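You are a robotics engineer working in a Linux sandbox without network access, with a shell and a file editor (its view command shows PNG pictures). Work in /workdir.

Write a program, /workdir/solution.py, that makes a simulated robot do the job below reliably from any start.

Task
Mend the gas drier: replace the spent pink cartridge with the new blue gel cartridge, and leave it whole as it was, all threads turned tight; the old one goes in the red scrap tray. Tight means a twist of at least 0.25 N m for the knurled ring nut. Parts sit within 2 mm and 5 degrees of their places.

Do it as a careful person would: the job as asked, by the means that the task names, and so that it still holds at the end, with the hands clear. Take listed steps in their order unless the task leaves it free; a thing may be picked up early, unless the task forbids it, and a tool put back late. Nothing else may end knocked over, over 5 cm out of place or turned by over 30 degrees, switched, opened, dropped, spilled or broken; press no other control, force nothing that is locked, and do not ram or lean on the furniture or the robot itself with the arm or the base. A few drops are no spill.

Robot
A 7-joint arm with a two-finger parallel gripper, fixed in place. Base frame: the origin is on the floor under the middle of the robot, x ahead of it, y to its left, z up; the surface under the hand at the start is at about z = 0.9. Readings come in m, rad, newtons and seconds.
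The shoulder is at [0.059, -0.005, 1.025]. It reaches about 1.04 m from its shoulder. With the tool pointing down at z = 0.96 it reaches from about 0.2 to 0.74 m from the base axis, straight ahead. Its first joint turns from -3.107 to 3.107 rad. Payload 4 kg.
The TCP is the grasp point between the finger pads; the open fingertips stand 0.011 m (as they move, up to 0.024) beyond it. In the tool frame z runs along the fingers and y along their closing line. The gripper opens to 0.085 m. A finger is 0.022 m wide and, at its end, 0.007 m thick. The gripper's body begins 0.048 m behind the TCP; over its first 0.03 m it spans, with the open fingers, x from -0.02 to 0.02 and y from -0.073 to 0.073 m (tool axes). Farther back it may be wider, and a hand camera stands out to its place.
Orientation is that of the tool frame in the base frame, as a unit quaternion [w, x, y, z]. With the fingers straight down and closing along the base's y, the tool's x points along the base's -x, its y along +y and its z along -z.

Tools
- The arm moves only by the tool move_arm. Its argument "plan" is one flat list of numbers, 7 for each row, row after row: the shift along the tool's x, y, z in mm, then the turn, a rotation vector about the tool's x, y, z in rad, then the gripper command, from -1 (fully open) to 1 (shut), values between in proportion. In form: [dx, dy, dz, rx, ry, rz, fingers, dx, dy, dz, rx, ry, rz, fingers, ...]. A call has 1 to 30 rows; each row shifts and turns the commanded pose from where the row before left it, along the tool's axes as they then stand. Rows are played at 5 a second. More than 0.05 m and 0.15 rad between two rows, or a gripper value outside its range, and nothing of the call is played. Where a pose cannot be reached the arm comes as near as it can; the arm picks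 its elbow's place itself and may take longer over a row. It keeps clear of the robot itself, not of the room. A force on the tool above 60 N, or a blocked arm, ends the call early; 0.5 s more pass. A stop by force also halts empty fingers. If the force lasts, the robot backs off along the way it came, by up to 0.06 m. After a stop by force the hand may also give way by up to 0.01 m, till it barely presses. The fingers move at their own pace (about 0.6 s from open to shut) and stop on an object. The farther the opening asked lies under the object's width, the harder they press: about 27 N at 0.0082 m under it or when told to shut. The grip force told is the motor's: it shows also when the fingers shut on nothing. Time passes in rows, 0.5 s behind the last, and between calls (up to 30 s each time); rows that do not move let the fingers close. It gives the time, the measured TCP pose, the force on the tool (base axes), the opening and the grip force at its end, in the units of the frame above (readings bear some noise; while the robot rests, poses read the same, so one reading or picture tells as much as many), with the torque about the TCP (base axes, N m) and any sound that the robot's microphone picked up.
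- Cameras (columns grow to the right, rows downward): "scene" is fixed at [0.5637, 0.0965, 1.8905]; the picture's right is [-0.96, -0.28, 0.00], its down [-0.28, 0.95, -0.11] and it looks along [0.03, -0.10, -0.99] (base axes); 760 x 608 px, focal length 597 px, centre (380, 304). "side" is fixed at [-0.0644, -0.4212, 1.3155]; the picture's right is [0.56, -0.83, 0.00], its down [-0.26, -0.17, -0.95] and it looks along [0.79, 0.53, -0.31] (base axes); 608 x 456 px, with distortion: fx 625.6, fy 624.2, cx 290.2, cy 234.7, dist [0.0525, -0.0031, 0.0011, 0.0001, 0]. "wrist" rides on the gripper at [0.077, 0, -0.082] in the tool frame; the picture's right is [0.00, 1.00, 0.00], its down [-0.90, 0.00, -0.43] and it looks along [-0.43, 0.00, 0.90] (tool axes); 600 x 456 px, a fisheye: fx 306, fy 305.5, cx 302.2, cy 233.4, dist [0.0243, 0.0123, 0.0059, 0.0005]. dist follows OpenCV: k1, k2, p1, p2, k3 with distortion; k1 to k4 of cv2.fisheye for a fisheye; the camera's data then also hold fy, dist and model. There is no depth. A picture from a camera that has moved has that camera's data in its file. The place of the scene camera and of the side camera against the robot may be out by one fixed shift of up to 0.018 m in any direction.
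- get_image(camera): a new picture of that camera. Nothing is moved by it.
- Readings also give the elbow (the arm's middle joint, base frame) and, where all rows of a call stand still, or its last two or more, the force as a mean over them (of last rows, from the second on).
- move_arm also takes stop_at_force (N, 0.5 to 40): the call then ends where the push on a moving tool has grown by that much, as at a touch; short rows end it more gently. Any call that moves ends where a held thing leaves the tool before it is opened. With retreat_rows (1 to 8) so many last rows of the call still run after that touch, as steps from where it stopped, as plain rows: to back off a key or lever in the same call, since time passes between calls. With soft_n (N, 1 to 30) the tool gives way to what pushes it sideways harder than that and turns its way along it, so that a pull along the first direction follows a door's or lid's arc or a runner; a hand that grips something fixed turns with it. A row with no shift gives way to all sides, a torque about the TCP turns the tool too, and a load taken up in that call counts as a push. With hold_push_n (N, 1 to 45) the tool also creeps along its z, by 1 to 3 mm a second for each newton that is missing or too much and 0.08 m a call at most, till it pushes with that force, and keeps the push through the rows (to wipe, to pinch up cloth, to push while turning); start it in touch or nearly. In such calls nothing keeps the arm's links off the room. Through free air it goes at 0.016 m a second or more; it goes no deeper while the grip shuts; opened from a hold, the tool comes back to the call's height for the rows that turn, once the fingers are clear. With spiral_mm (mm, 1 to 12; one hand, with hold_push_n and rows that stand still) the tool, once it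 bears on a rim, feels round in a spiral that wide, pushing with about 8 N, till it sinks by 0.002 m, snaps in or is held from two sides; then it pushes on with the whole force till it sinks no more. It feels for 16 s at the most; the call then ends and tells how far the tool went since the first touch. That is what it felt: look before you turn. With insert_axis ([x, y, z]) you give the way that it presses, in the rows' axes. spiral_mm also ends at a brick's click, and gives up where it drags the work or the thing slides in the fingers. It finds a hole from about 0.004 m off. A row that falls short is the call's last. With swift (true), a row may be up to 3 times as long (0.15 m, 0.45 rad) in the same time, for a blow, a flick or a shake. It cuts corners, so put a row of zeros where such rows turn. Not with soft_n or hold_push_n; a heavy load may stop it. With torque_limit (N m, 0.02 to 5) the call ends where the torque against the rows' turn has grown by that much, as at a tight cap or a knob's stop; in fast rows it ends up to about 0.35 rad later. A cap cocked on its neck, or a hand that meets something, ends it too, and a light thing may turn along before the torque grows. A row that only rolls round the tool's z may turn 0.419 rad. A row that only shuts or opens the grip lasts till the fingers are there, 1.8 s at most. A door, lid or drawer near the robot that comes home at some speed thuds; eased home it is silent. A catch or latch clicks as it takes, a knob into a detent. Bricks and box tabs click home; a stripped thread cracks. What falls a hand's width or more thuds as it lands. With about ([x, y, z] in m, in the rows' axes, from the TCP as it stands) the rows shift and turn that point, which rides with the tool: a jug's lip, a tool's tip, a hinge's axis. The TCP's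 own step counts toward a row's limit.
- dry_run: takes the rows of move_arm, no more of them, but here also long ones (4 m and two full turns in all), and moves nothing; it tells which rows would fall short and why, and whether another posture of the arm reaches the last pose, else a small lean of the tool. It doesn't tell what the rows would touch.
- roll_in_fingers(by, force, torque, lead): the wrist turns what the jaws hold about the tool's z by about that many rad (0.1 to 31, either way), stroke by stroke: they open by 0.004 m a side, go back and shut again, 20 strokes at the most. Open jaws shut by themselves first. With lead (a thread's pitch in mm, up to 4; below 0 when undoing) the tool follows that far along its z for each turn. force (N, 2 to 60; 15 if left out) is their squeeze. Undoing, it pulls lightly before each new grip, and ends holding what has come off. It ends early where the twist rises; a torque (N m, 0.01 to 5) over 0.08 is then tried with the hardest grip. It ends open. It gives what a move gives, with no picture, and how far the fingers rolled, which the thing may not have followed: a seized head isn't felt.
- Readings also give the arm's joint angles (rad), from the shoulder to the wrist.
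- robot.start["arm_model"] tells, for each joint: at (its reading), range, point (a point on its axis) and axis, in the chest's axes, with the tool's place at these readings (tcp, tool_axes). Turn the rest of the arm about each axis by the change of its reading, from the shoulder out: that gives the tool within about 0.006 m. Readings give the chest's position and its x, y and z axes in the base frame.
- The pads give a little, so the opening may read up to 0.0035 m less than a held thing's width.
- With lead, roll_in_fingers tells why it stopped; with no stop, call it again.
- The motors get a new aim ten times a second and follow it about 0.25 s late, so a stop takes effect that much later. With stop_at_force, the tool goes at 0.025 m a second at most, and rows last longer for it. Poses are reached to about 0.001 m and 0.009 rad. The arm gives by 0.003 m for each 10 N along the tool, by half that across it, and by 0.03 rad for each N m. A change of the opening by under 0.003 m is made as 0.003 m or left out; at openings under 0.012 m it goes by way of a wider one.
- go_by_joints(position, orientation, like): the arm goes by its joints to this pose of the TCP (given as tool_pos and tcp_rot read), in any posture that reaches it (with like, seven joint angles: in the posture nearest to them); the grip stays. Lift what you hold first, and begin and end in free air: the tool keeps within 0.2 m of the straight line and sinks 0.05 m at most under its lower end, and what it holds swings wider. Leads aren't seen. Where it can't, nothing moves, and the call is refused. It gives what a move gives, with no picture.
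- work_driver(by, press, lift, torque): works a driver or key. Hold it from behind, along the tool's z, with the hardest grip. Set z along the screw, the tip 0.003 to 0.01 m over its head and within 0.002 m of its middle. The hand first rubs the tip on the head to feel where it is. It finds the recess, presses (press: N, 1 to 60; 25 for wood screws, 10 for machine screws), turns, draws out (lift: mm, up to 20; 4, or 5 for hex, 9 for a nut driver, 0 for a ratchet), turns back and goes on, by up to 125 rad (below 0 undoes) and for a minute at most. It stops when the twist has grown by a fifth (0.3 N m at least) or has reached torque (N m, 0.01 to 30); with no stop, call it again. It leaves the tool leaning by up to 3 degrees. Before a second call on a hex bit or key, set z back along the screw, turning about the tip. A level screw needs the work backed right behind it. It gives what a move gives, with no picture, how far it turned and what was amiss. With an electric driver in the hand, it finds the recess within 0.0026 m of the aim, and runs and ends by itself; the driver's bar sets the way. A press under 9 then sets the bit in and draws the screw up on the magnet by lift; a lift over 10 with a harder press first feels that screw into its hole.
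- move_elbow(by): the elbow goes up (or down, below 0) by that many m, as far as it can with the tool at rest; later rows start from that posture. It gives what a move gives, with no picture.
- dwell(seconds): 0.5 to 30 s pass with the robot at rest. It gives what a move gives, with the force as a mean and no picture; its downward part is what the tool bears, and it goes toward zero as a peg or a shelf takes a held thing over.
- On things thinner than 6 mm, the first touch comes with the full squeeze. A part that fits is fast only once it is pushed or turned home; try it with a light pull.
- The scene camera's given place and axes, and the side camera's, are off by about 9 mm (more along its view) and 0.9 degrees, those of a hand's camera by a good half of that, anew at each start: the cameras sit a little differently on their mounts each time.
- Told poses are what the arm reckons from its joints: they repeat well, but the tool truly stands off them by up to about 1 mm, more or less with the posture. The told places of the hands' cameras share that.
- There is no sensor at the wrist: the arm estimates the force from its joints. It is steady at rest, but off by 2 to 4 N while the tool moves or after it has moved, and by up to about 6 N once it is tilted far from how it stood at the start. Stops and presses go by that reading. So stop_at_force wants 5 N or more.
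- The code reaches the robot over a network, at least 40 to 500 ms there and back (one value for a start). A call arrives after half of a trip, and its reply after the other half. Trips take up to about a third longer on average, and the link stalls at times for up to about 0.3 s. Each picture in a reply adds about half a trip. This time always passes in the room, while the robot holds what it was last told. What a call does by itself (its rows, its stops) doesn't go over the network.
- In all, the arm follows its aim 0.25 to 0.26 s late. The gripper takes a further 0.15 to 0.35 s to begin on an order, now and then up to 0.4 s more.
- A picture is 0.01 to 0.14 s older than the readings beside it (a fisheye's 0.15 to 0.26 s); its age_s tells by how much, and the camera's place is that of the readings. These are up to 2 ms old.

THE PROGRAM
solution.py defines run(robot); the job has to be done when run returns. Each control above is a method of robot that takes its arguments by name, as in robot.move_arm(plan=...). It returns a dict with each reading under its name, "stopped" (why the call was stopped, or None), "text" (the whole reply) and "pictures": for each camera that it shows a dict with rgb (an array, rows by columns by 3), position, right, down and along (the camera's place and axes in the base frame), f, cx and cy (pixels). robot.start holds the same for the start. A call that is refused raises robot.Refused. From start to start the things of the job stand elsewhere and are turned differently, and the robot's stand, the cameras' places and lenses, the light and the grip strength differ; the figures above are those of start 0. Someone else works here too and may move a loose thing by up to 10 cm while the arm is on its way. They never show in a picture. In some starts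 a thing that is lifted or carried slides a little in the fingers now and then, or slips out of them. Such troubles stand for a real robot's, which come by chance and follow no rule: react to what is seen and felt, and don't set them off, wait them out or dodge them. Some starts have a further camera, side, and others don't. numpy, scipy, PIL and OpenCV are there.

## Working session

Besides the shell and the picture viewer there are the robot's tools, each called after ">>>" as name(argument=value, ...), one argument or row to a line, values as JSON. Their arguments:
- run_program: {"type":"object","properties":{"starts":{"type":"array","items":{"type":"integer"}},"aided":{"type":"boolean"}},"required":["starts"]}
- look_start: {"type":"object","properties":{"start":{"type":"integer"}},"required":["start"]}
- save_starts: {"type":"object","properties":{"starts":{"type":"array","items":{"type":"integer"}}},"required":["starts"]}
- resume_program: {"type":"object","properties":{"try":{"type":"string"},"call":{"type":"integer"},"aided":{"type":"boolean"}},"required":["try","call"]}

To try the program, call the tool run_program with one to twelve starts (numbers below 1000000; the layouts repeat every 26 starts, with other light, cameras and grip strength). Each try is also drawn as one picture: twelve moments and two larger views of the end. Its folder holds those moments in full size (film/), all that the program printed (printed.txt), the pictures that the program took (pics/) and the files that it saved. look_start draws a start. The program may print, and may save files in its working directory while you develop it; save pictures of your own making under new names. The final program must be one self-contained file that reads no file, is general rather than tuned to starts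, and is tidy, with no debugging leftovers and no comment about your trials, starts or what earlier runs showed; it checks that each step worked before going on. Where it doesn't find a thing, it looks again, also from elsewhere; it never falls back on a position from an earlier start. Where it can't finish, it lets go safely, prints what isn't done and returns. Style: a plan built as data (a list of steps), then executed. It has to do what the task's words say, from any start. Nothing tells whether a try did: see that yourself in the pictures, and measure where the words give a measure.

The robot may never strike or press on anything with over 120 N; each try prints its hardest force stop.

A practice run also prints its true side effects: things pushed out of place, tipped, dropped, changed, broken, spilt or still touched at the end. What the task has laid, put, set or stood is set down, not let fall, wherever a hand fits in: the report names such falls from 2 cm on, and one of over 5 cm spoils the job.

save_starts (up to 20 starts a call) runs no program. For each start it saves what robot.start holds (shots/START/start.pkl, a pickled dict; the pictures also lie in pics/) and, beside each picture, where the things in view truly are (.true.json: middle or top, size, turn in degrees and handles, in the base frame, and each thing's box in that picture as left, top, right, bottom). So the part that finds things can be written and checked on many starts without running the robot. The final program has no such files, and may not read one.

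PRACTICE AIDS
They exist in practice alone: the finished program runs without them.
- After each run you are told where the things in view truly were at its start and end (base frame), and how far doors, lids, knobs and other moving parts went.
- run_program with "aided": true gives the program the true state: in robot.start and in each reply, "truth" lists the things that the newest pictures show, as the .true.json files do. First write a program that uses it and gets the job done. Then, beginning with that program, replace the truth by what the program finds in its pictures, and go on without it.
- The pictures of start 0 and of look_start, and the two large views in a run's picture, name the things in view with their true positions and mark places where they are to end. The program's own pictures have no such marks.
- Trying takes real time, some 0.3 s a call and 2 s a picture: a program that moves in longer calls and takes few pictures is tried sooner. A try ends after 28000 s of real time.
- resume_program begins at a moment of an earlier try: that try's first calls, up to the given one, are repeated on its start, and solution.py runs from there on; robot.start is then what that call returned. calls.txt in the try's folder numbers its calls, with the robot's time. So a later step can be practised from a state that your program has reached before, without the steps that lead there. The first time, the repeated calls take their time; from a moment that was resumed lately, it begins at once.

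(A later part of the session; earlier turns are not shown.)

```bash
        return np.append(coloured(part, Lie(q[:3], unit(q[3:])), eyes, rays) - seen, np.linalg.norm(q[3:]) - 1)

    axes = [unit(UP + 0.05)] + [way(turn) for turn in np.arange(4) * np.pi / 4]
    bounds = [*(start - 0.035), -2, -2, -2], [*(start + 0.035), 2, 2, 2]
    fits = [least_squares(misfit, [*start, *(sense * axis)], bounds=bounds, x_scale=[0.002] * 3 + [0.1] * 3,
                          ftol=1e-3, max_nfev=25) for axis in axes for sense in ([1] if part.reversible else [1, -1])]
    best = min(fits, key=lambda fit: fit.cost).x
    lie = Lie(best[:3], unit(best[3:]))
    model = coloured(part, lie, eyes, rays)
    return lie if model @ seen > 0.6 * (model @ model) > 10 else None


'''
open('see.py','w').write(see+finders+cal)
EOF
cat > move.py <<'EOF'
# ---------------------------------------------------------------------------------------- moving

class Arm:
    """Moves the middle of the finger pads; the tool's attitude is a heading and a lean."""
    SHOULDER = np.array([0.06, 0.0, 1.025])
    UPPER, FORE, HAND = 0.421, 0.314, 0.315     # shoulder to elbow to wrist to the pads
    PADS = 0.005                                # the middle of the pads lies this far beyond the TCP
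    TIP, HALF_FINGER = 0.019, 0.011             # and the fingers reach this far beyond it and beside it
    OPEN = 0.085

    def __init__(self, robot):
        self.robot, self.reply, self.fingers = robot, robot.start, -1.0
        self.heading = self.bearing(self.reply["tool_pos"]) + self.reply["joint angles"][6]
        self.adopt()

    def bearing(self, place):
        return direction(place - self.SHOULDER)

    def measured(self):
        axes = Rotation.from_quat(np.roll(self.reply["tcp_rot"], -1)).as_matrix()
        return self.reply["tool_pos"] + self.PADS * axes[:, 2], axes

    def adopt(self, share=1.0):
        """Rows are relative, so draw the reckoned pose towards the measured one."""
        pos, axes = self.measured()
        if share < 1:
            pos = self.pos + share * (pos - self.pos)
            turn = Rotation.from_matrix(axes @ self.axes.T).as_rotvec()
            axes = Rotation.from_rotvec(share * turn).as_matrix() @ self.axes
        else:
            self.heading += wrap(np.arctan2(axes[0, 1], -axes[1, 1]) - self.heading)
            self.lean = np.arctan2(axes[2, 0], -axes[2, 2])
        self.pos, self.axes = pos, axes

    def ease(self, pos, heading, lean):
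        """How far the joints stay from their limits at a pose; below zero it is out of reach."""
        axes, a, b = attitude(heading, lean), self.UPPER, self.FORE
        wrist = pos - self.HAND * axes[:, 2] - self.SHOULDER
        span = np.linalg.norm(wrist)
        if not a - b < span < a + b:
            return -1 - abs(span - a)
        elbow = np.arccos((span ** 2 - a * a - b * b) / (2 * a * b))
        rise = np.arcsin(wrist[2] / span) - np.arccos((span ** 2 + b * b - a * a) / (2 * span * b))
        forearm = np.cos(rise) * way(direction(wrist)) + np.sin(rise) * UP
        bend, hinge = np.arccos(forearm @ axes[:, 2]), np.cross(forearm, axes[:, 2])
        roll = np.arctan2(hinge @ axes[:, 0], -hinge @ axes[:, 1])
        return min(2.53 - elbow, elbow - 0.3, 2.04 - bend, bend - 0.25, 3.05 - abs(roll))

    @staticmethod
    def room(pos, heading, lean, opening, posts):
        """The gap between the hand, taken as a bunch of balls, and the nearest of the posts."""
        finger = [(x, 0.004, z, 0.0045) for x in (-0.007, 0, 0.007) for z in (0.015, 0.003, -0.009)]
        finger += [(0, 0.008, -0.025, 0.013), (0, 0.014, -0.045, 0.016)]
        balls = [(x, side * (opening / 2 + y), z, radius) for x, y, z, radius in finger for side in (-1, 1)]
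        balls += [(0, side * 0.048, -0.07, 0.022) for side in (-1, 1)] + [(0.083, 0, -0.1, 0.028)]
        balls = np.array(balls + [(0, 0, -z, 0.044) for z in np.arange(0.1, 0.32, 0.035)])
        centres = (pos + balls[:, :3] @ attitude(heading, lean).T)[:, None]
        gaps = np.maximum(apart(centres, posts) - posts[:, 2], centres[..., 2] - TABLE - posts[:, 3])
        return (gaps - balls[:, 3:]).min()

    def play(self, pos, heading, lean, step, **limits):
        """Go straight to a pose, starting and ending gently. Returns why it stopped short, or None."""
        swing = np.array([heading - self.heading, lean - self.lean])
        count = int(np.ceil(max(np.linalg.norm(pos - self.pos) / step, np.linalg.norm(swing) / 0.13, 0.5)))
        shares = np.cumsum([0.5, *[1] * (count - 1), 0.4, 0.1, 0]) / count
        tcp, axes, rows = self.pos - self.PADS * self.axes[:, 2], self.axes, []
        for share in shares:
            next_axes = attitude(*([self.heading, self.lean] + share * swing))
            next_tcp = self.pos + share * (pos - self.pos) - self.PADS * next_axes[:, 2]
            rows.append([*(1000 * (next_tcp - tcp) @ axes),
                         *Rotation.from_matrix(axes.T @ next_axes).as_rotvec(), self.fingers])
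            tcp, axes = next_tcp, next_axes
        self.pos, self.axes, self.heading, self.lean = pos, axes, heading, lean
        for first in range(0, len(rows), 30):
            self.reply = self.robot.move_arm(plan=np.ravel(rows[first:first + 30]).tolist(), **limits)
            if self.reply["stopped"]:
                self.adopt()
                return self.reply["stopped"]
        return None

    def go(self, pos, heading=None, lean=None, step=0.035, within=0.005):
        """Move through free air."""
        heading, lean = self.heading if heading is None else heading, self.lean if lean is None else lean
        for _ in range(2):
            if stopped := self.play(pos, heading, lean, step):
                raise Setback(f"the arm was stopped ({stopped})")
            if np.linalg.norm(self.measured()[0] - pos) < 0.002:
                return self.adopt(0.5)
            self.adopt()
        if np.linalg.norm(self.pos - pos) > within:
            raise Setback("the arm fell short of its aim")

    def swing(self, pos, heading, lean):
        """Go by the joints to a pose high above everything, into the posture with the elbow upright."""
        axes, bearing = attitude(heading, lean), self.bearing(pos)
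        self.reply = self.robot.go_by_joints(position=(pos - self.PADS * axes[:, 2]).tolist(),
                                             orientation=np.roll(Rotation.from_matrix(axes).as_quat(), 1).tolist(),
                                             like=[bearing, 0.1, 0.0, 1.3, 0.0, 1.4, heading - bearing])
        self.heading = heading
        self.adopt()
        if self.reply["stopped"]:
            raise Setback(f"the arm was stopped ({self.reply['stopped']})")

    def feel(self, pos, step, force=TOUCH):
        """Go to a place or until something is touched, and tell whether it was."""
        return bool(self.play(pos, self.heading, self.lean, step, stop_at_force=force))

    def lower(self, z, step=0.005):
        return self.feel(at(self.pos, z), step)

    def rise(self, z):
        if self.pos[2] < z - 0.003:
            self.go(at(self.pos, z), step=0.025, within=0.06)

    def jaws(self, width):
        self.fingers = 1 - 2 * min(width, self.OPEN) / self.OPEN
        self.reply = self.robot.move_arm(plan=[0.0] * 6 + [self.fingers])

    def holds(self, width):
        return self.fingers > 0.9 and abs(self.reply["opening"] - width) < 0.004


EOF
cat > body.py <<'EOF'
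# --------------------------------------------------------------------------------------- the job

class Job:
    def __init__(self, robot):
        self.robot, self.arm = robot, Arm(robot)
        self.mount = np.zeros(6)            # correction of the wrist camera's told pose
        self.drier = self.drier_turn = None # its axis and its turn, as seen last
        self.tray = None                    # its layout, as seen last
        self.stack = [OLD, CAP, BELL]       # what is in the drier, from below
        self.places = {}                    # the feet of the other parts
        self.cells = self.free = None       # map of bare table round the drier
        self.held = self.hold = None        # the part in the hand, and its foot in the tool's axes
        self.held_radius = None             # true radius of its mark, as this camera sees it
        self.shunned = []                   # headings at which the hand has met something
        self.undone = 0.0                   # how far the nut has been turned back

    # What is where

    def foot(self, part):
        return at(self.drier, TABLE + part.seat) if part in self.stack else self.places[part]

    def site(self, part):
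        if part in self.stack:
            return "drier"
        if apart(self.places[part], self.tray.middle) < 0.035:
            return "tray"
        return "table" if self.places[part][2] < TABLE + 0.002 else None

    def crown(self):
        """The mark that shows the drier's axis from above, and its height."""
        shown = [part for part in self.stack if part is not BELL]
        return (shown[-1].mark, shown[-1].seat + shown[-1].mark_height) if shown else (SEAL, SOCKET_HEIGHT)

    def posts(self, but):
        """Everything on the table but one part, as upright posts."""
        posts = [[(*self.foot(part)[:2], max(part.width / 2, part.mark.radius), self.foot(part)[2] - TABLE + part.height)]
                 for part in [*self.stack, *self.places] if part is not but]
        for (middle, turn), own in [(Layout(self.drier, self.drier_turn), DRIER_POSTS), (self.tray, TRAY_POSTS)]:
            places = middle + own[:, :2] @ [way(turn), way(turn + QUARTER)]
            posts.append(np.hstack([places[:, :2], own[:, 2:]]))
        return np.vstack(posts)

    def carry_height(self, part):
        """Height of the pads at which the part clears everything, however far it slides."""
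        return max(TRAVEL, TABLE + self.posts(part)[:, 3].max() + part.height + part.sag + 0.025)

    def merit(self, part, pos, heading, lean, posts, opening, short=0.0):
        """How good a pose is for taking or leaving a part, up to 1; below zero it will not do."""
        high = at(pos, max(TRAVEL, TABLE + posts[:, 3].max() + part.height + part.sag + 0.025))
        ease = min(self.arm.ease(place, heading, lean) for place in (pos, high, high - short * way(heading)))
        shares = min(ease / 0.35, 1), min(self.arm.room(pos, heading, lean, opening, posts) / 0.012, 1)
        return min(shares) + 0.01 * sum(shares) - any(abs(wrap(heading - other)) < 0.4 for other in self.shunned)

    def stance(self, part, foot, lean, short=0.0):
        """The best heading for taking or leaving a part that stands on foot, and its merit."""
        posts, pos = self.posts(part), foot + part.grip * UP
        headings = self.arm.bearing(foot) + rad([*range(0, -110, -5), *range(5, 110, 5)])
        merits = [self.merit(part, pos, heading, lean, posts, part.width + 0.024, short) for heading in headings]
        return headings[np.argmax(merits)], max(merits)

    def parking_spot(self):
        """A place on bare table, near the drier, with room for the hand between the tall things."""
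        room = clearance(self.free, View.CELL)
        reach, drier_reach = apart(self.cells, Arm.SHOULDER), apart(self.drier, Arm.SHOULDER)
        gap = np.min([apart(self.cells, place) for place in [self.drier, *self.places.values()]], axis=0)
        cost = (apart(self.cells, self.drier) + np.maximum(reach - drier_reach, 0) + 2 * np.maximum(0.42 - reach, 0)
                - 3 * np.minimum(room, 0.06) - 2 * np.minimum(gap, 0.15))
        usable = (room > 0.04) & (gap > 0.125) & (reach > 0.36) & (reach < min(drier_reach + 0.12, 0.68))
        if not usable.any():
            raise Unfinished("there is no room on the table")
        return self.cells[usable][cost[usable].argmin()]

    # Looking

    def look(self):
        return View(self.robot.get_image(camera="wrist")["pictures"]["wrist"], self.mount)

    def overlook(self, bearing, reach=0.45):
        arm = self.arm
        arm.rise(LOOKOUT)
        bearing = np.clip(bearing, -2.4, 2.4)
        arm.swing(at(arm.SHOULDER + reach * way(bearing), LOOKOUT), bearing, LEAN)

    def scan(self, name, near):
        """Views from high up, from one place after another, for as long as more are asked for."""
        bearing = self.arm.bearing(near)
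        for aside, reach in [(0, 0.45), (-25, 0.5), (25, 0.5), (0, 0.58), (-50, 0.45), (50, 0.45), (0, 0.38),
                             (-80, 0.45), (80, 0.45)]:
            self.overlook(bearing + rad(aside), reach)
            yield self.look()
        raise Unfinished(f"the {name} was not found")

    def note_tray(self, view):
        found = view.find_tray()
        self.tray = found or self.tray
        return bool(found)

    def note_drier(self, view):
        """Look for the drier all over a view."""
        if found := view.find_drier(*self.crown()):
            self.drier, self.drier_turn = found
        return bool(found)

    def see_drier(self, view, search=0.03):
        """Measure the drier's axis near where it was."""
        mark, height = self.crown()
        if found := view.circle(mark, at(self.drier, TABLE + height), search):
            self.drier = found.centre
        return bool(found)

    def seek_drier(self):
        any(map(self.note_drier, self.scan("drier", self.arm.pos if self.drier is None else self.drier)))

    def see(self, part, search):
        """Measure a standing part from above, and tell whether it was seen."""
        view = self.look()
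        self.note_tray(view)
        if part in self.stack:
            return self.see_drier(view, search) and (part is not BELL or self.nut_on_drier(view))
        foot = self.places[part]
        if found := view.circle(part.mark, foot + part.mark_height * UP, search):
            self.places[part] = at(found.centre, foot[2])
        return bool(found)

    def nut_on_drier(self, view):
        return bool(view.circle(KNURL, at(self.drier, TABLE + NUT_TOP), 0.004, (0.94, 1.06)))

    def examine(self, part, guess, z):
        """How a part lies near guess, from three views round it with the pads at z; None if it is not there."""
        arm, views = self.arm, []
        heading = arm.bearing(guess)
        arm.rise(z)
        for side in (2, 1, -1):
            pos = at(guess, z) - 0.035 * way(heading) + 0.075 * way(heading + side * QUARTER)
            if arm.ease(pos, heading, LEAN) < 0.05:
                continue
            arm.go(pos, heading, LEAN, within=0.06)
            views.append(self.look())
            self.note_tray(views[-1])
        return fit_lie(part, views, guess) if len(views) > 1 else None

    def seek(self, part):
        """Find a part that is not where it was thought to be, and get it to stand."""
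        near, examined = self.foot(part), []
        for view in self.scan(part.name, near):
            if self.note_drier(view) and (self.nut_on_drier(view) if part is BELL else part in self.stack):
                return self.record(part, None)
            if (foot := view.find_standing(part)) is not None:
                return self.record(part, foot)
            for patch in view.find_patches(part, near) if part.hue else []:
                if not any(apart(patch, other) < 0.03 for other in examined):
                    examined.append(patch)
                    if lie := self.examine(part, patch, LOOKOUT):
                        return self.stand_up(part, lie.centre)

    def record(self, part, foot):
        """Note that a part stands on foot; with None, that it is in the drier."""
        self.forget(part)
        if foot is None:
            self.stack.append(part)
        else:
            self.places[part] = foot

    def forget(self, part):
        self.stack = [other for other in self.stack if other is not part]
        self.places.pop(part, None)

    def survey(self):
        """Find the drier, calibrate the camera on its cap and gauge, and map the table round it."""
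        arm = self.arm
        arm.jaws(arm.OPEN)
        for attempt in range(3):
            self.seek_drier()
            views, sightings = [], []
            for aside, lean, height in [(60, 25, 0.2), (0, 25, 0.25), (-70, 25, 0.18), (-50, 52, 0.18)]:
                arm.go(at(self.drier, TABLE + height + 0.01 * attempt), arm.bearing(self.drier) + rad(aside), rad(lean))
                views.append(self.look())
                if disc := views[-1].circle(DISC, self.drier, 0.035, (0.85, 1.18)):
                    sightings.append((views[-1], DISC, disc))
                    dial = views[-1].circle(DIAL, at(disc.centre, TABLE + DIAL_HEIGHT), 0.11, (0.9, 1.12))
                    if dial and abs(apart(dial.centre, disc.centre) - np.linalg.norm(GAUGE)) < 0.015:
                        sightings.append((views[-1], DIAL, dial))
            if sum(mark is DISC for _, mark, _ in sightings) == len(views):
                mount, misfit = calibrate(sightings)
                if misfit < 2:
                    self.mount = mount
                    return self.map_table([View(view.picture, mount) for view in views])
        raise Unfinished("the camera could not be calibrated")

    def map_table(self, views):
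        """Find the new cartridge and the tray, and note where the table is bare."""
        for view in self.scan("new cartridge or the scrap tray", self.drier):
            views.append(view)
            self.note_drier(view)
            self.note_tray(view)
            if NEW not in self.places and (foot := view.find_standing(NEW)) is not None:
                self.places[NEW] = foot
            if NEW in self.places and self.tray:
                break
        self.cells = grid(at(self.drier, TABLE), 0.35, View.CELL)
        self.free = np.any([view.bare(self.cells) for view in views], axis=0)

    # Taking and leaving

    def find(self, part, lean):
        """Bring the hand over a part and measure it, wherever it has got to."""
        for attempt in range(TRIES):
            foot = self.foot(part)
            heading = self.stance(part, foot, lean)[0] - 0.15 * attempt
            self.arm.go(at(foot, TRAVEL), heading, lean)
            if self.see(part, 0.035):
                return
            self.seek(part)
        raise Unfinished(f"the {part.name} was not seen from close by")

    def descend(self, z):
        """Take the open fingers down round a part."""
        arm = self.arm
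        if arm.lower(z):
            if arm.pos[2] > z + 0.004:
                self.shunned.append(arm.heading)
                raise Setback("the hand met something on the way down")
            arm.go(arm.pos + 0.0015 * UP)

    def take(self, part, foot):
        arm = self.arm
        arm.jaws(0)
        if not arm.holds(part.width):
            raise Setback("the fingers missed it")
        self.held_radius = part.mark.radius
        if part is not BELL and (seen := self.look().circle(part.mark, foot + part.mark_height * UP, 0.006)):
            foot, self.held_radius = at(seen.centre, foot[2]), seen.radius
        pos, axes = arm.measured()
        self.held, self.hold = part, (foot - pos) @ axes

    def pick(self, part):
        arm, foot = self.arm, self.foot(part)
        arm.go(at(foot, TRAVEL), self.stance(part, foot, arm.lean)[0])
        arm.jaws(part.width + 0.024)
        self.descend(foot[2] + part.height + 0.035)
        if not self.see(part, 0.008):
            raise Setback("it is no longer there")
        foot = self.foot(part)
        arm.feel(at(foot, arm.pos[2]), 0.004)
        self.descend(foot[2] + part.grip)
        self.take(part, foot)
        self.lift()

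    def lift(self):
        """Lift the held part, at first gently and without forcing it."""
        arm, part = self.arm, self.held
        if arm.feel(arm.pos + 0.016 * UP, 0.002, force=9):
            raise Setback("it did not come away")
        self.forget(part)
        arm.rise(self.carry_height(part))

    def held_foot(self):
        pos, axes = self.arm.measured()
        return pos + axes @ self.hold

    def height_for(self, foot_z):
        """Height of the pads that puts the held part's foot at foot_z."""
        return foot_z - (self.arm.axes @ self.hold)[2]

    def check_hold(self, view):
        """Measure how the part sits in the fingers now, and tell whether that is still well."""
        part = self.held
        if not self.arm.holds(part.width):
            raise Setback("it slipped out of the fingers")
        pos, axes = self.arm.measured()
        foot, lift = self.held_foot(), (part.mark_height - part.sag) * UP
        if seen := view.circle(part.mark, foot + lift, 0.015, (0.62 if part.mark is DOT else 0.8, 1.08)):
            now = view.eye + (seen.centre - view.eye) * self.held_radius / seen.radius - lift
            self.hold = (now - pos) @ axes
            return apart(now, foot) < 0.004 and pos[2] - now[2] < part.grip + part.slide
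        return True

    def approach(self, foot, short):
        """Carry the part to just short of where it is to stand, so that the camera sees both."""
        arm, z = self.arm, self.carry_height(self.held)
        arm.rise(z)
        heading = self.stance(self.held, foot, arm.lean, short)[0]
        arm.go(at(foot, z) - short * way(heading), heading, within=0.03)
        return self.look()

    def set_down(self, foot, hover):
        """Centre the held part over a place from a height of hover on, and lower it until it bears."""
        arm, part = self.arm, self.held
        arm.go(at(foot - arm.axes @ self.hold, arm.pos[2]), step=0.02)
        touched = arm.lower(self.height_for(foot[2] + hover))
        for _ in range(2):
            error = at(foot - self.held_foot(), 0)
            if not touched and np.linalg.norm(error) > 0.0003:
                touched = arm.play(arm.pos + error, arm.heading, arm.lean, 0.002)
        touched = touched or arm.lower(self.height_for(foot[2] - part.leeway - 0.003), step=0.002)
        if not arm.holds(part.width):
            raise Setback("it slipped out of the fingers")
        return bool(touched)

    def release(self):
        arm = self.arm
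        if arm.fingers > 0.9:
            arm.jaws(max(arm.reply["opening"], 0.036) + 0.016)
        self.held = None
        arm.adopt()
        arm.rise(TRAVEL)
        arm.jaws(arm.OPEN)

    def stand_at(self, foot):
        part = self.held
        if not self.set_down(foot, part.sag + 0.012):
            raise Setback("it found nothing to stand on")
        self.record(part, foot)
        self.release()

    def onto_table(self):
        for _ in range(TRIES):
            spot = self.parking_spot()
            view = self.approach(spot, 0.1)
            self.check_hold(view)
            near = apart(self.cells, spot) < 0.035
            if view.bare(self.cells)[near].mean() > 0.97:
                return self.stand_at(spot)
            self.free &= ~near
        raise Unfinished("there is no room on the table")

    def into_tray(self):
        for short in (0.1, 0.16, 0.22):
            view = self.approach(self.tray.middle, short)
            self.check_hold(view)
            if self.note_tray(view):
                return self.stand_at(self.tray.middle)
        self.let_go()
        any(map(self.note_tray, self.scan("scrap tray", self.tray.middle)))

    def sight_drier(self):
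        """Carry the part up to the drier and measure both. Tells whether the drier was seen."""
        for short in (0.07, 0.07, 0.15, 0.07):
            view = self.approach(at(self.drier, TABLE + self.held.seat), short)
            if not self.check_hold(view):
                raise Setback("it has shifted in the fingers")
            if self.see_drier(view) and short < 0.1:
                return True
            self.note_drier(view)
        return False

    def into_drier(self):
        part = self.held
        for aside in [(0, 0), (0, 0), (1, 0), (-1, 0), (0, 1), (0, -1)]:
            if not self.sight_drier():
                self.let_go()
                return self.seek_drier()
            seat = at(self.drier, TABLE + part.seat) + 0.0015 * at(aside, 0)
            hover = self.crown()[1] - part.seat + part.sag + part.leeway + 0.003
            if self.set_down(seat, hover) and abs(self.held_foot()[2] - seat[2]) < part.leeway:
                self.record(part, None)
                return self.release()
        raise Setback("it did not go home")

    def let_go(self):
        """Set down whatever is held, where it came from or on open table, and lift the open hand clear."""
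        arm, part = self.arm, self.held
        if part and part not in [*self.stack, *self.places]:
            if arm.holds(part.width):
                spot = self.parking_spot()
                arm.rise(self.carry_height(part))
                arm.go(at(spot, arm.pos[2]), self.stance(part, spot, arm.lean)[0], within=0.03)
            self.record(part, at(arm.pos, TABLE))
        if part and arm.holds(part.width):
            arm.lower(TABLE + arm.TIP, step=0.003)
        self.release()

    def transfer(self, part, site):
        """Take a part from where it is and put it in its new place, until it is seen to stand there."""
        put, goal = {"table": (self.onto_table, self.parking_spot),
                     "tray": (self.into_tray, lambda: self.tray.middle),
                     "drier": (self.into_drier, lambda: at(self.drier, TABLE + part.seat))}[site]
        self.shunned, setback = [], False
        for _ in range(TRIES):
            try:
                if setback:
                    self.let_go()
                    self.overlook(self.arm.bearing(self.foot(part)))
                ends = self.foot(part), goal()
                self.find(part, max(rad([25, 30, 35, 40]), key=lambda lean: min(
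                    0.7, *(self.stance(part, foot, lean)[1] for foot in ends))))
                if self.site(part) == site:
                    return
                if setback and part is BELL and part in self.stack:
                    self.undo_nut(1.0)
                    setback = False
                    continue
                setback = False
                self.pick(part)
                put()
            except Setback as reason:
                print(f"{part.name}: {reason}")
                setback = True
        raise Unfinished(f"the {part.name} could not be moved")

    # A part that has fallen

    def stand_up(self, part, guess):
        """Turn a fallen part, a quarter turn at a time, until it stands."""
        for _ in range(TRIES):
            self.record(part, at(guess, TABLE))
            if not (lie := self.examine(part, guess, TRAVEL)):
                raise Setback("it is no longer there")
            centre, axis = lie
            if (abs(axis[2]) if part.reversible else axis[2]) > np.cos(rad(14)):
                foot = centre - part.height / 2 * UP
                if apart(foot, self.drier) < 0.006 and abs(foot[2] - TABLE - part.seat) < 0.006:
                    return self.record(part, None)
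                level = min(0, PLATE_HEIGHT, foot[2] - TABLE, key=lambda z: max(abs(TABLE + z - foot[2]), 0.008))
                return self.record(part, at(foot, TABLE + level))
            grip = self.best_grip(part, lie)
            guess = self.turn_over(part, grip) if grip else self.roll_clear(part, lie)
        raise Unfinished(f"the {part.name} could not be stood up")

    def best_grip(self, part, lie):
        """Of the grips that the hand has room for, the one that can leave the part nearest to upright."""
        arm, posts, rated = self.arm, self.posts(part), []
        bearing = arm.bearing(lie.centre)

        def above_centre(tilt, lean):
            """How far the pads have to be over its centre, for the fingertips and the palm to be clear."""
            low = (part.width * abs(np.sin(tilt)) + part.height * abs(np.cos(tilt))) / 2
            tip = arm.TIP * np.cos(lean) + arm.HALF_FINGER * abs(np.sin(lean))
            return max(tip + 0.003 - low, low - 0.035, 0)

        for axis in [lie.axis, -lie.axis] if part.reversible else [lie.axis]:
            tilt = np.arccos(axis[2])
            square = QUARTER * round(tilt / QUARTER)
            tilt = square if abs(tilt - square) < rad(14) else tilt
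            headings = np.arange(24) * rad(15) if tilt == np.pi else [direction(axis)]
            shifts = [0, 0.015, 0.028, -0.015] if part.reversible else [0]
            for heading, shift, final_tilt, final_lean in product(headings, shifts, np.arange(3) * QUARTER,
                                                                  rad([60, 45, 25, 0])):
                turn, heading = tilt - final_tilt, bearing + wrap(heading - bearing)
                lean = final_lean - turn
                if rad(-35) < lean < rad(61):
                    first, last = above_centre(tilt, lean), above_centre(final_tilt, final_lean)
                    pos = (lie.centre + shift * axis + first * UP
                           + max(last - first * np.cos(turn), 0) * (np.cos(turn) * UP + np.sin(turn) * way(heading)))
                    merit = self.merit(part, pos, heading, lean, posts, part.width + 0.014)
                    if merit > 0.1:
                        rated.append((merit - final_tilt, Grip(pos, heading, lean, final_lean, final_tilt)))
        return max(rated, key=lambda item: item[0])[1] if rated else None

    def turn_over(self, part, grip):
        """Take a fallen part and set it on open table as the grip allows. Returns that place."""
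        arm = self.arm
        arm.go(at(grip.pos, TRAVEL), grip.heading, grip.lean)
        arm.jaws(part.width + 0.014)
        self.descend(grip.pos[2])
        arm.jaws(0)
        if not arm.holds(part.width):
            raise Setback("the fingers missed it")
        self.held = part
        self.lift()
        spot, posts = self.parking_spot(), self.posts(part)
        leans = [grip.final_lean, rad(-30)] if grip.final_tilt else [grip.final_lean]
        heading = max(arm.bearing(spot) + rad([*range(0, -130, -10), *range(10, 130, 10)]), key=lambda heading: min(
            self.merit(part, spot + 0.025 * UP, heading, lean, posts, part.width + 0.02) for lean in leans))
        arm.go(at(spot, arm.pos[2]), heading, grip.final_lean, within=0.03)
        self.record(part, spot)
        if not arm.lower(TABLE + 0.075):
            arm.lower(TABLE + 0.015, step=0.002)
        self.release()
        return spot

    def roll_clear(self, part, lie):
        """Roll a lying part off what it rests against, with the shut fingertips on its back. Returns where to."""
        arm, posts = self.arm, self.posts(part)
        across = way(direction(lie.axis) + QUARTER)
        across = max(across, -across, key=lambda side: apart(posts, lie.centre + 0.04 * side).min())
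        bearing = arm.bearing(lie.centre)
        arm.go(at(lie.centre - 0.002 * across, TRAVEL), bearing + wrap(2 * (direction(across) - bearing)) / 2, 0.0)
        arm.jaws(0)
        if arm.lower(lie.centre[2] + arm.TIP):
            arm.feel(arm.pos + 0.035 * across - 0.001 * UP, 0.004, force=15)
        arm.rise(TRAVEL)
        self.release()
        return lie.centre + 0.02 * across

    # The ring nut

    def reach_nut(self):
        """Bring the open fingers down round the nut. Returns the headings that a stroke runs between."""
        arm = self.arm
        for attempt in range(TRIES):
            def ease(heading):
                return min(0.3, *(arm.ease(at(self.drier, z), heading - turn, NUT_LEAN)
                                  for z in (TABLE + NUT_GRIP, TRAVEL) for turn in (0, STROKE)))
            high = max(arm.bearing(self.drier) - rad(np.arange(20, 45, 5)), key=ease)
            arm.go(at(self.drier, TRAVEL + 0.005 * attempt), high - STROKE / 2, NUT_LEAN)
            if self.see_drier(self.look()):
                break
            self.seek_drier()
        else:
            raise Unfinished("the drier was not seen from close by")
        arm.go(at(self.drier, TRAVEL), step=0.01)
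        if arm.lower(self.nut_point()[2]):
            raise Setback("the hand met something on the way to the nut")
        return high - STROKE, high

    def nut_point(self):
        return at(self.drier, TABLE + NUT_GRIP + PITCH * np.clip(self.undone / (2 * np.pi), 0, THREAD_TURNS))

    def grip_nut(self, heading):
        self.arm.go(self.nut_point(), heading, NUT_LEAN)
        self.arm.jaws(0)
        if not self.arm.holds(NUT_WIDTH):
            raise Setback("the fingers missed the nut")

    def turn_hand(self, by):
        """Turn the hand about the nut, following its thread. Returns the twist read."""
        arm = self.arm
        self.undone += by * arm.holds(NUT_WIDTH)
        if stopped := arm.play(self.nut_point(), arm.heading + by, NUT_LEAN, 0.01):
            raise Setback(f"the arm was stopped ({stopped})")
        return arm.reply["wrist_torque"][2]

    def ungrip_nut(self):
        self.arm.jaws(NUT_WIDTH + 0.016)
        self.arm.adopt()

    def work_nut(self, strokes):
        """Reach for the nut and make the strokes, starting afresh after a setback."""
        for _ in range(TRIES):
            try:
                strokes(*self.reach_nut())
                return self.release()
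            except Setback as reason:
                print(f"ring nut: {reason}")
                self.release()
                self.overlook(self.arm.bearing(self.drier))
        raise Unfinished("the ring nut could not be turned")

    def undo_nut(self, turns=THREAD_TURNS + 0.3):
        goal = self.undone + 2 * np.pi * turns

        def strokes(low, _):
            while self.undone < goal:
                self.grip_nut(low)
                self.turn_hand(STROKE)
                self.ungrip_nut()

        self.work_nut(strokes)

    def tighten_nut(self):
        """Turn the nut on in steps until it is tight in two strokes running.

        The twist is counted from what was read at the same place in the last few free strokes, the first
        of them made with open fingers. Where it grows, the steps become small.
        """
        self.undone = 2 * np.pi * THREAD_TURNS
        coarse, fine = STROKE / 5, STROKE / 20

        def strokes(_, high):
            self.arm.go(self.nut_point(), high, NUT_LEAN)
            free = [[(coarse * (k + 1), self.turn_hand(-coarse)) for k in range(5)]]
            twist, tight = 0.0, 0
            while tight < 2:
                if self.undone < -3 * np.pi:
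                    raise Unfinished("the ring nut does not get tight")
                self.grip_nut(high)
                step, turned, strained, readings = fine if twist > TIGHT / 2 else coarse, 0.0, 0.0, []
                while turned < STROKE - fine / 2 and strained < STROKE / 3:
                    turned += step
                    readings.append((turned, self.turn_hand(-step)))
                    twist = readings[-1][1] - np.median([np.interp(turned, *np.transpose(r)) for r in free[-3:]])
                    strained = STROKE if twist > TIGHT else strained + step if twist > TIGHT / 2 else 0.0
                    step = fine if strained else step
                self.ungrip_nut()
                if strained < STROKE / 3:
                    free.append(readings)
                    tight = 0
                else:
                    tight = tight + 1 if turned < STROKE / 2 else 1

        self.work_nut(strokes)
        if self.undone > 2.5 * np.pi:
            raise Unfinished("the ring nut binds before it is home")

    def withdraw(self):
        """See that the cap is in its place under the bell, and take the hand away."""
        if not self.see_drier(self.look()):
            self.seek_drier()
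        self.arm.rise(TABLE + 0.25)


PLAN = [
    ("look over the table", Job.survey),
    ("undo the ring nut", Job.undo_nut),
    ("take off the bell and the nut", Job.transfer, BELL, "table"),
    ("take off the dust cap", Job.transfer, CAP, "table"),
    ("put the spent cartridge in the scrap tray", Job.transfer, OLD, "tray"),
    ("put the new cartridge in the drier", Job.transfer, NEW, "drier"),
    ("put the dust cap back", Job.transfer, CAP, "drier"),
    ("put the bell and the nut back", Job.transfer, BELL, "drier"),
    ("turn the ring nut tight", Job.tighten_nut),
    ("take the hand away", Job.withdraw),
]


def run(robot):
    job = Job(robot)
    for number, (words, step, *arguments) in enumerate(PLAN):
        try:
            step(job, *arguments)
        except (Unfinished, Setback, robot.Refused) as reason:
            print(f"Stopped: {reason}. Not done: " + "; ".join(step[0] for step in PLAN[number:]))
            try:
                job.let_go()
            except (Unfinished, Setback, robot.Refused) as reason:
                print(f"The hand is not clear: {reason}")
            return
        print(f"Done: {words}")
EOF
cat head.py see.py move.py body.py > job.py; rm head.py see.py move.py body.py; python -c "import job"; wc -l job.py
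cat > t13.py <<'EOF'
import pv,job,numpy as np,re,glob,time
from job import *
np.set_printoptions(precision=3,suppress=True,linewidth=200)
for run in ['012_start1','012_start21']+[f'013_start{s}' for s in (5,100,101,102,103,104,105,106)]:
    I,L=pv.index(run); m=pv.mount(L); T={}; out=[]; tr=[]
    txt='\n'.join(L); tray=np.array(eval(re.search(r'scrap(\[.*?\])',txt).group(1))); ty=float(re.search(r'scrap\[.*?\]y(\S+?)t',txt).group(1))
    step=0
    for l in L:
        if l.startswith('PRINT Done'): step+=1
        for k,c,y in re.findall(r'(\w+)(\[[^\]]*\])y(\S+?)t',l): T[k]=(np.array(eval(c)),float(y))
        mm=re.match(r'(\d+) PIC (\S*)',l)
        if not mm: continue
        n,who=int(mm.group(1)),mm.group(2); v=View(pv.load(I[n][0]),m)
        if (step==2 and 'pick>see' in who and T['nut'][0][2]>0.94) or (step==7 and who=='transfer>see>look'):
            o=v.circle(KNURL,at(T['nut'][0],0.966),0.004,(0.94,1.06)); out.append(o and round(float(o.radius)*1e3,1))
        if 'map_table' in who or 'into_tray' in who or (step==4 and who=='transfer>see>look'):
            t=v.find_tray(); tr.append(t and (round(float(apart(t.middle,tray))*1e3),round(float(np.degrees(wrap(2*(t.turn-rad(ty)))/2)))))
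        if 'map_table' in who:
            f=v.find_standing(NEW); d=v.find_drier(DISC,0.129); tr.append(('B',None if f is None else round(float(apart(f,T['blue'][0]))*1e3),'D',d and round(float(np.degrees(wrap(d.turn-rad(T['base'][1]))))),[p.name for p in (OLD,CAP,BELL) if v.find_standing(p) is not None]))
    print(run[4:],'knurl',out,'tray',tr)
EOF
python t13.py
```

```text
1118 job.pyTraceback (most recent call last):
  File "/workdir/t13.py", line 6, in <module>
    txt='\n'.join(L); tray=np.array(eval(re.search(r'scrap(\[.*?\])',txt).group(1))); ty=float(re.search(r'scrap\[.*?\]y(\S+?)t',txt).group(1))
                                         ^^^^^^^^^^^^^^^^^^^^^^^^^^^^^^^^^^^^^^
AttributeError: 'NoneType' object has no attribute 'group'
```

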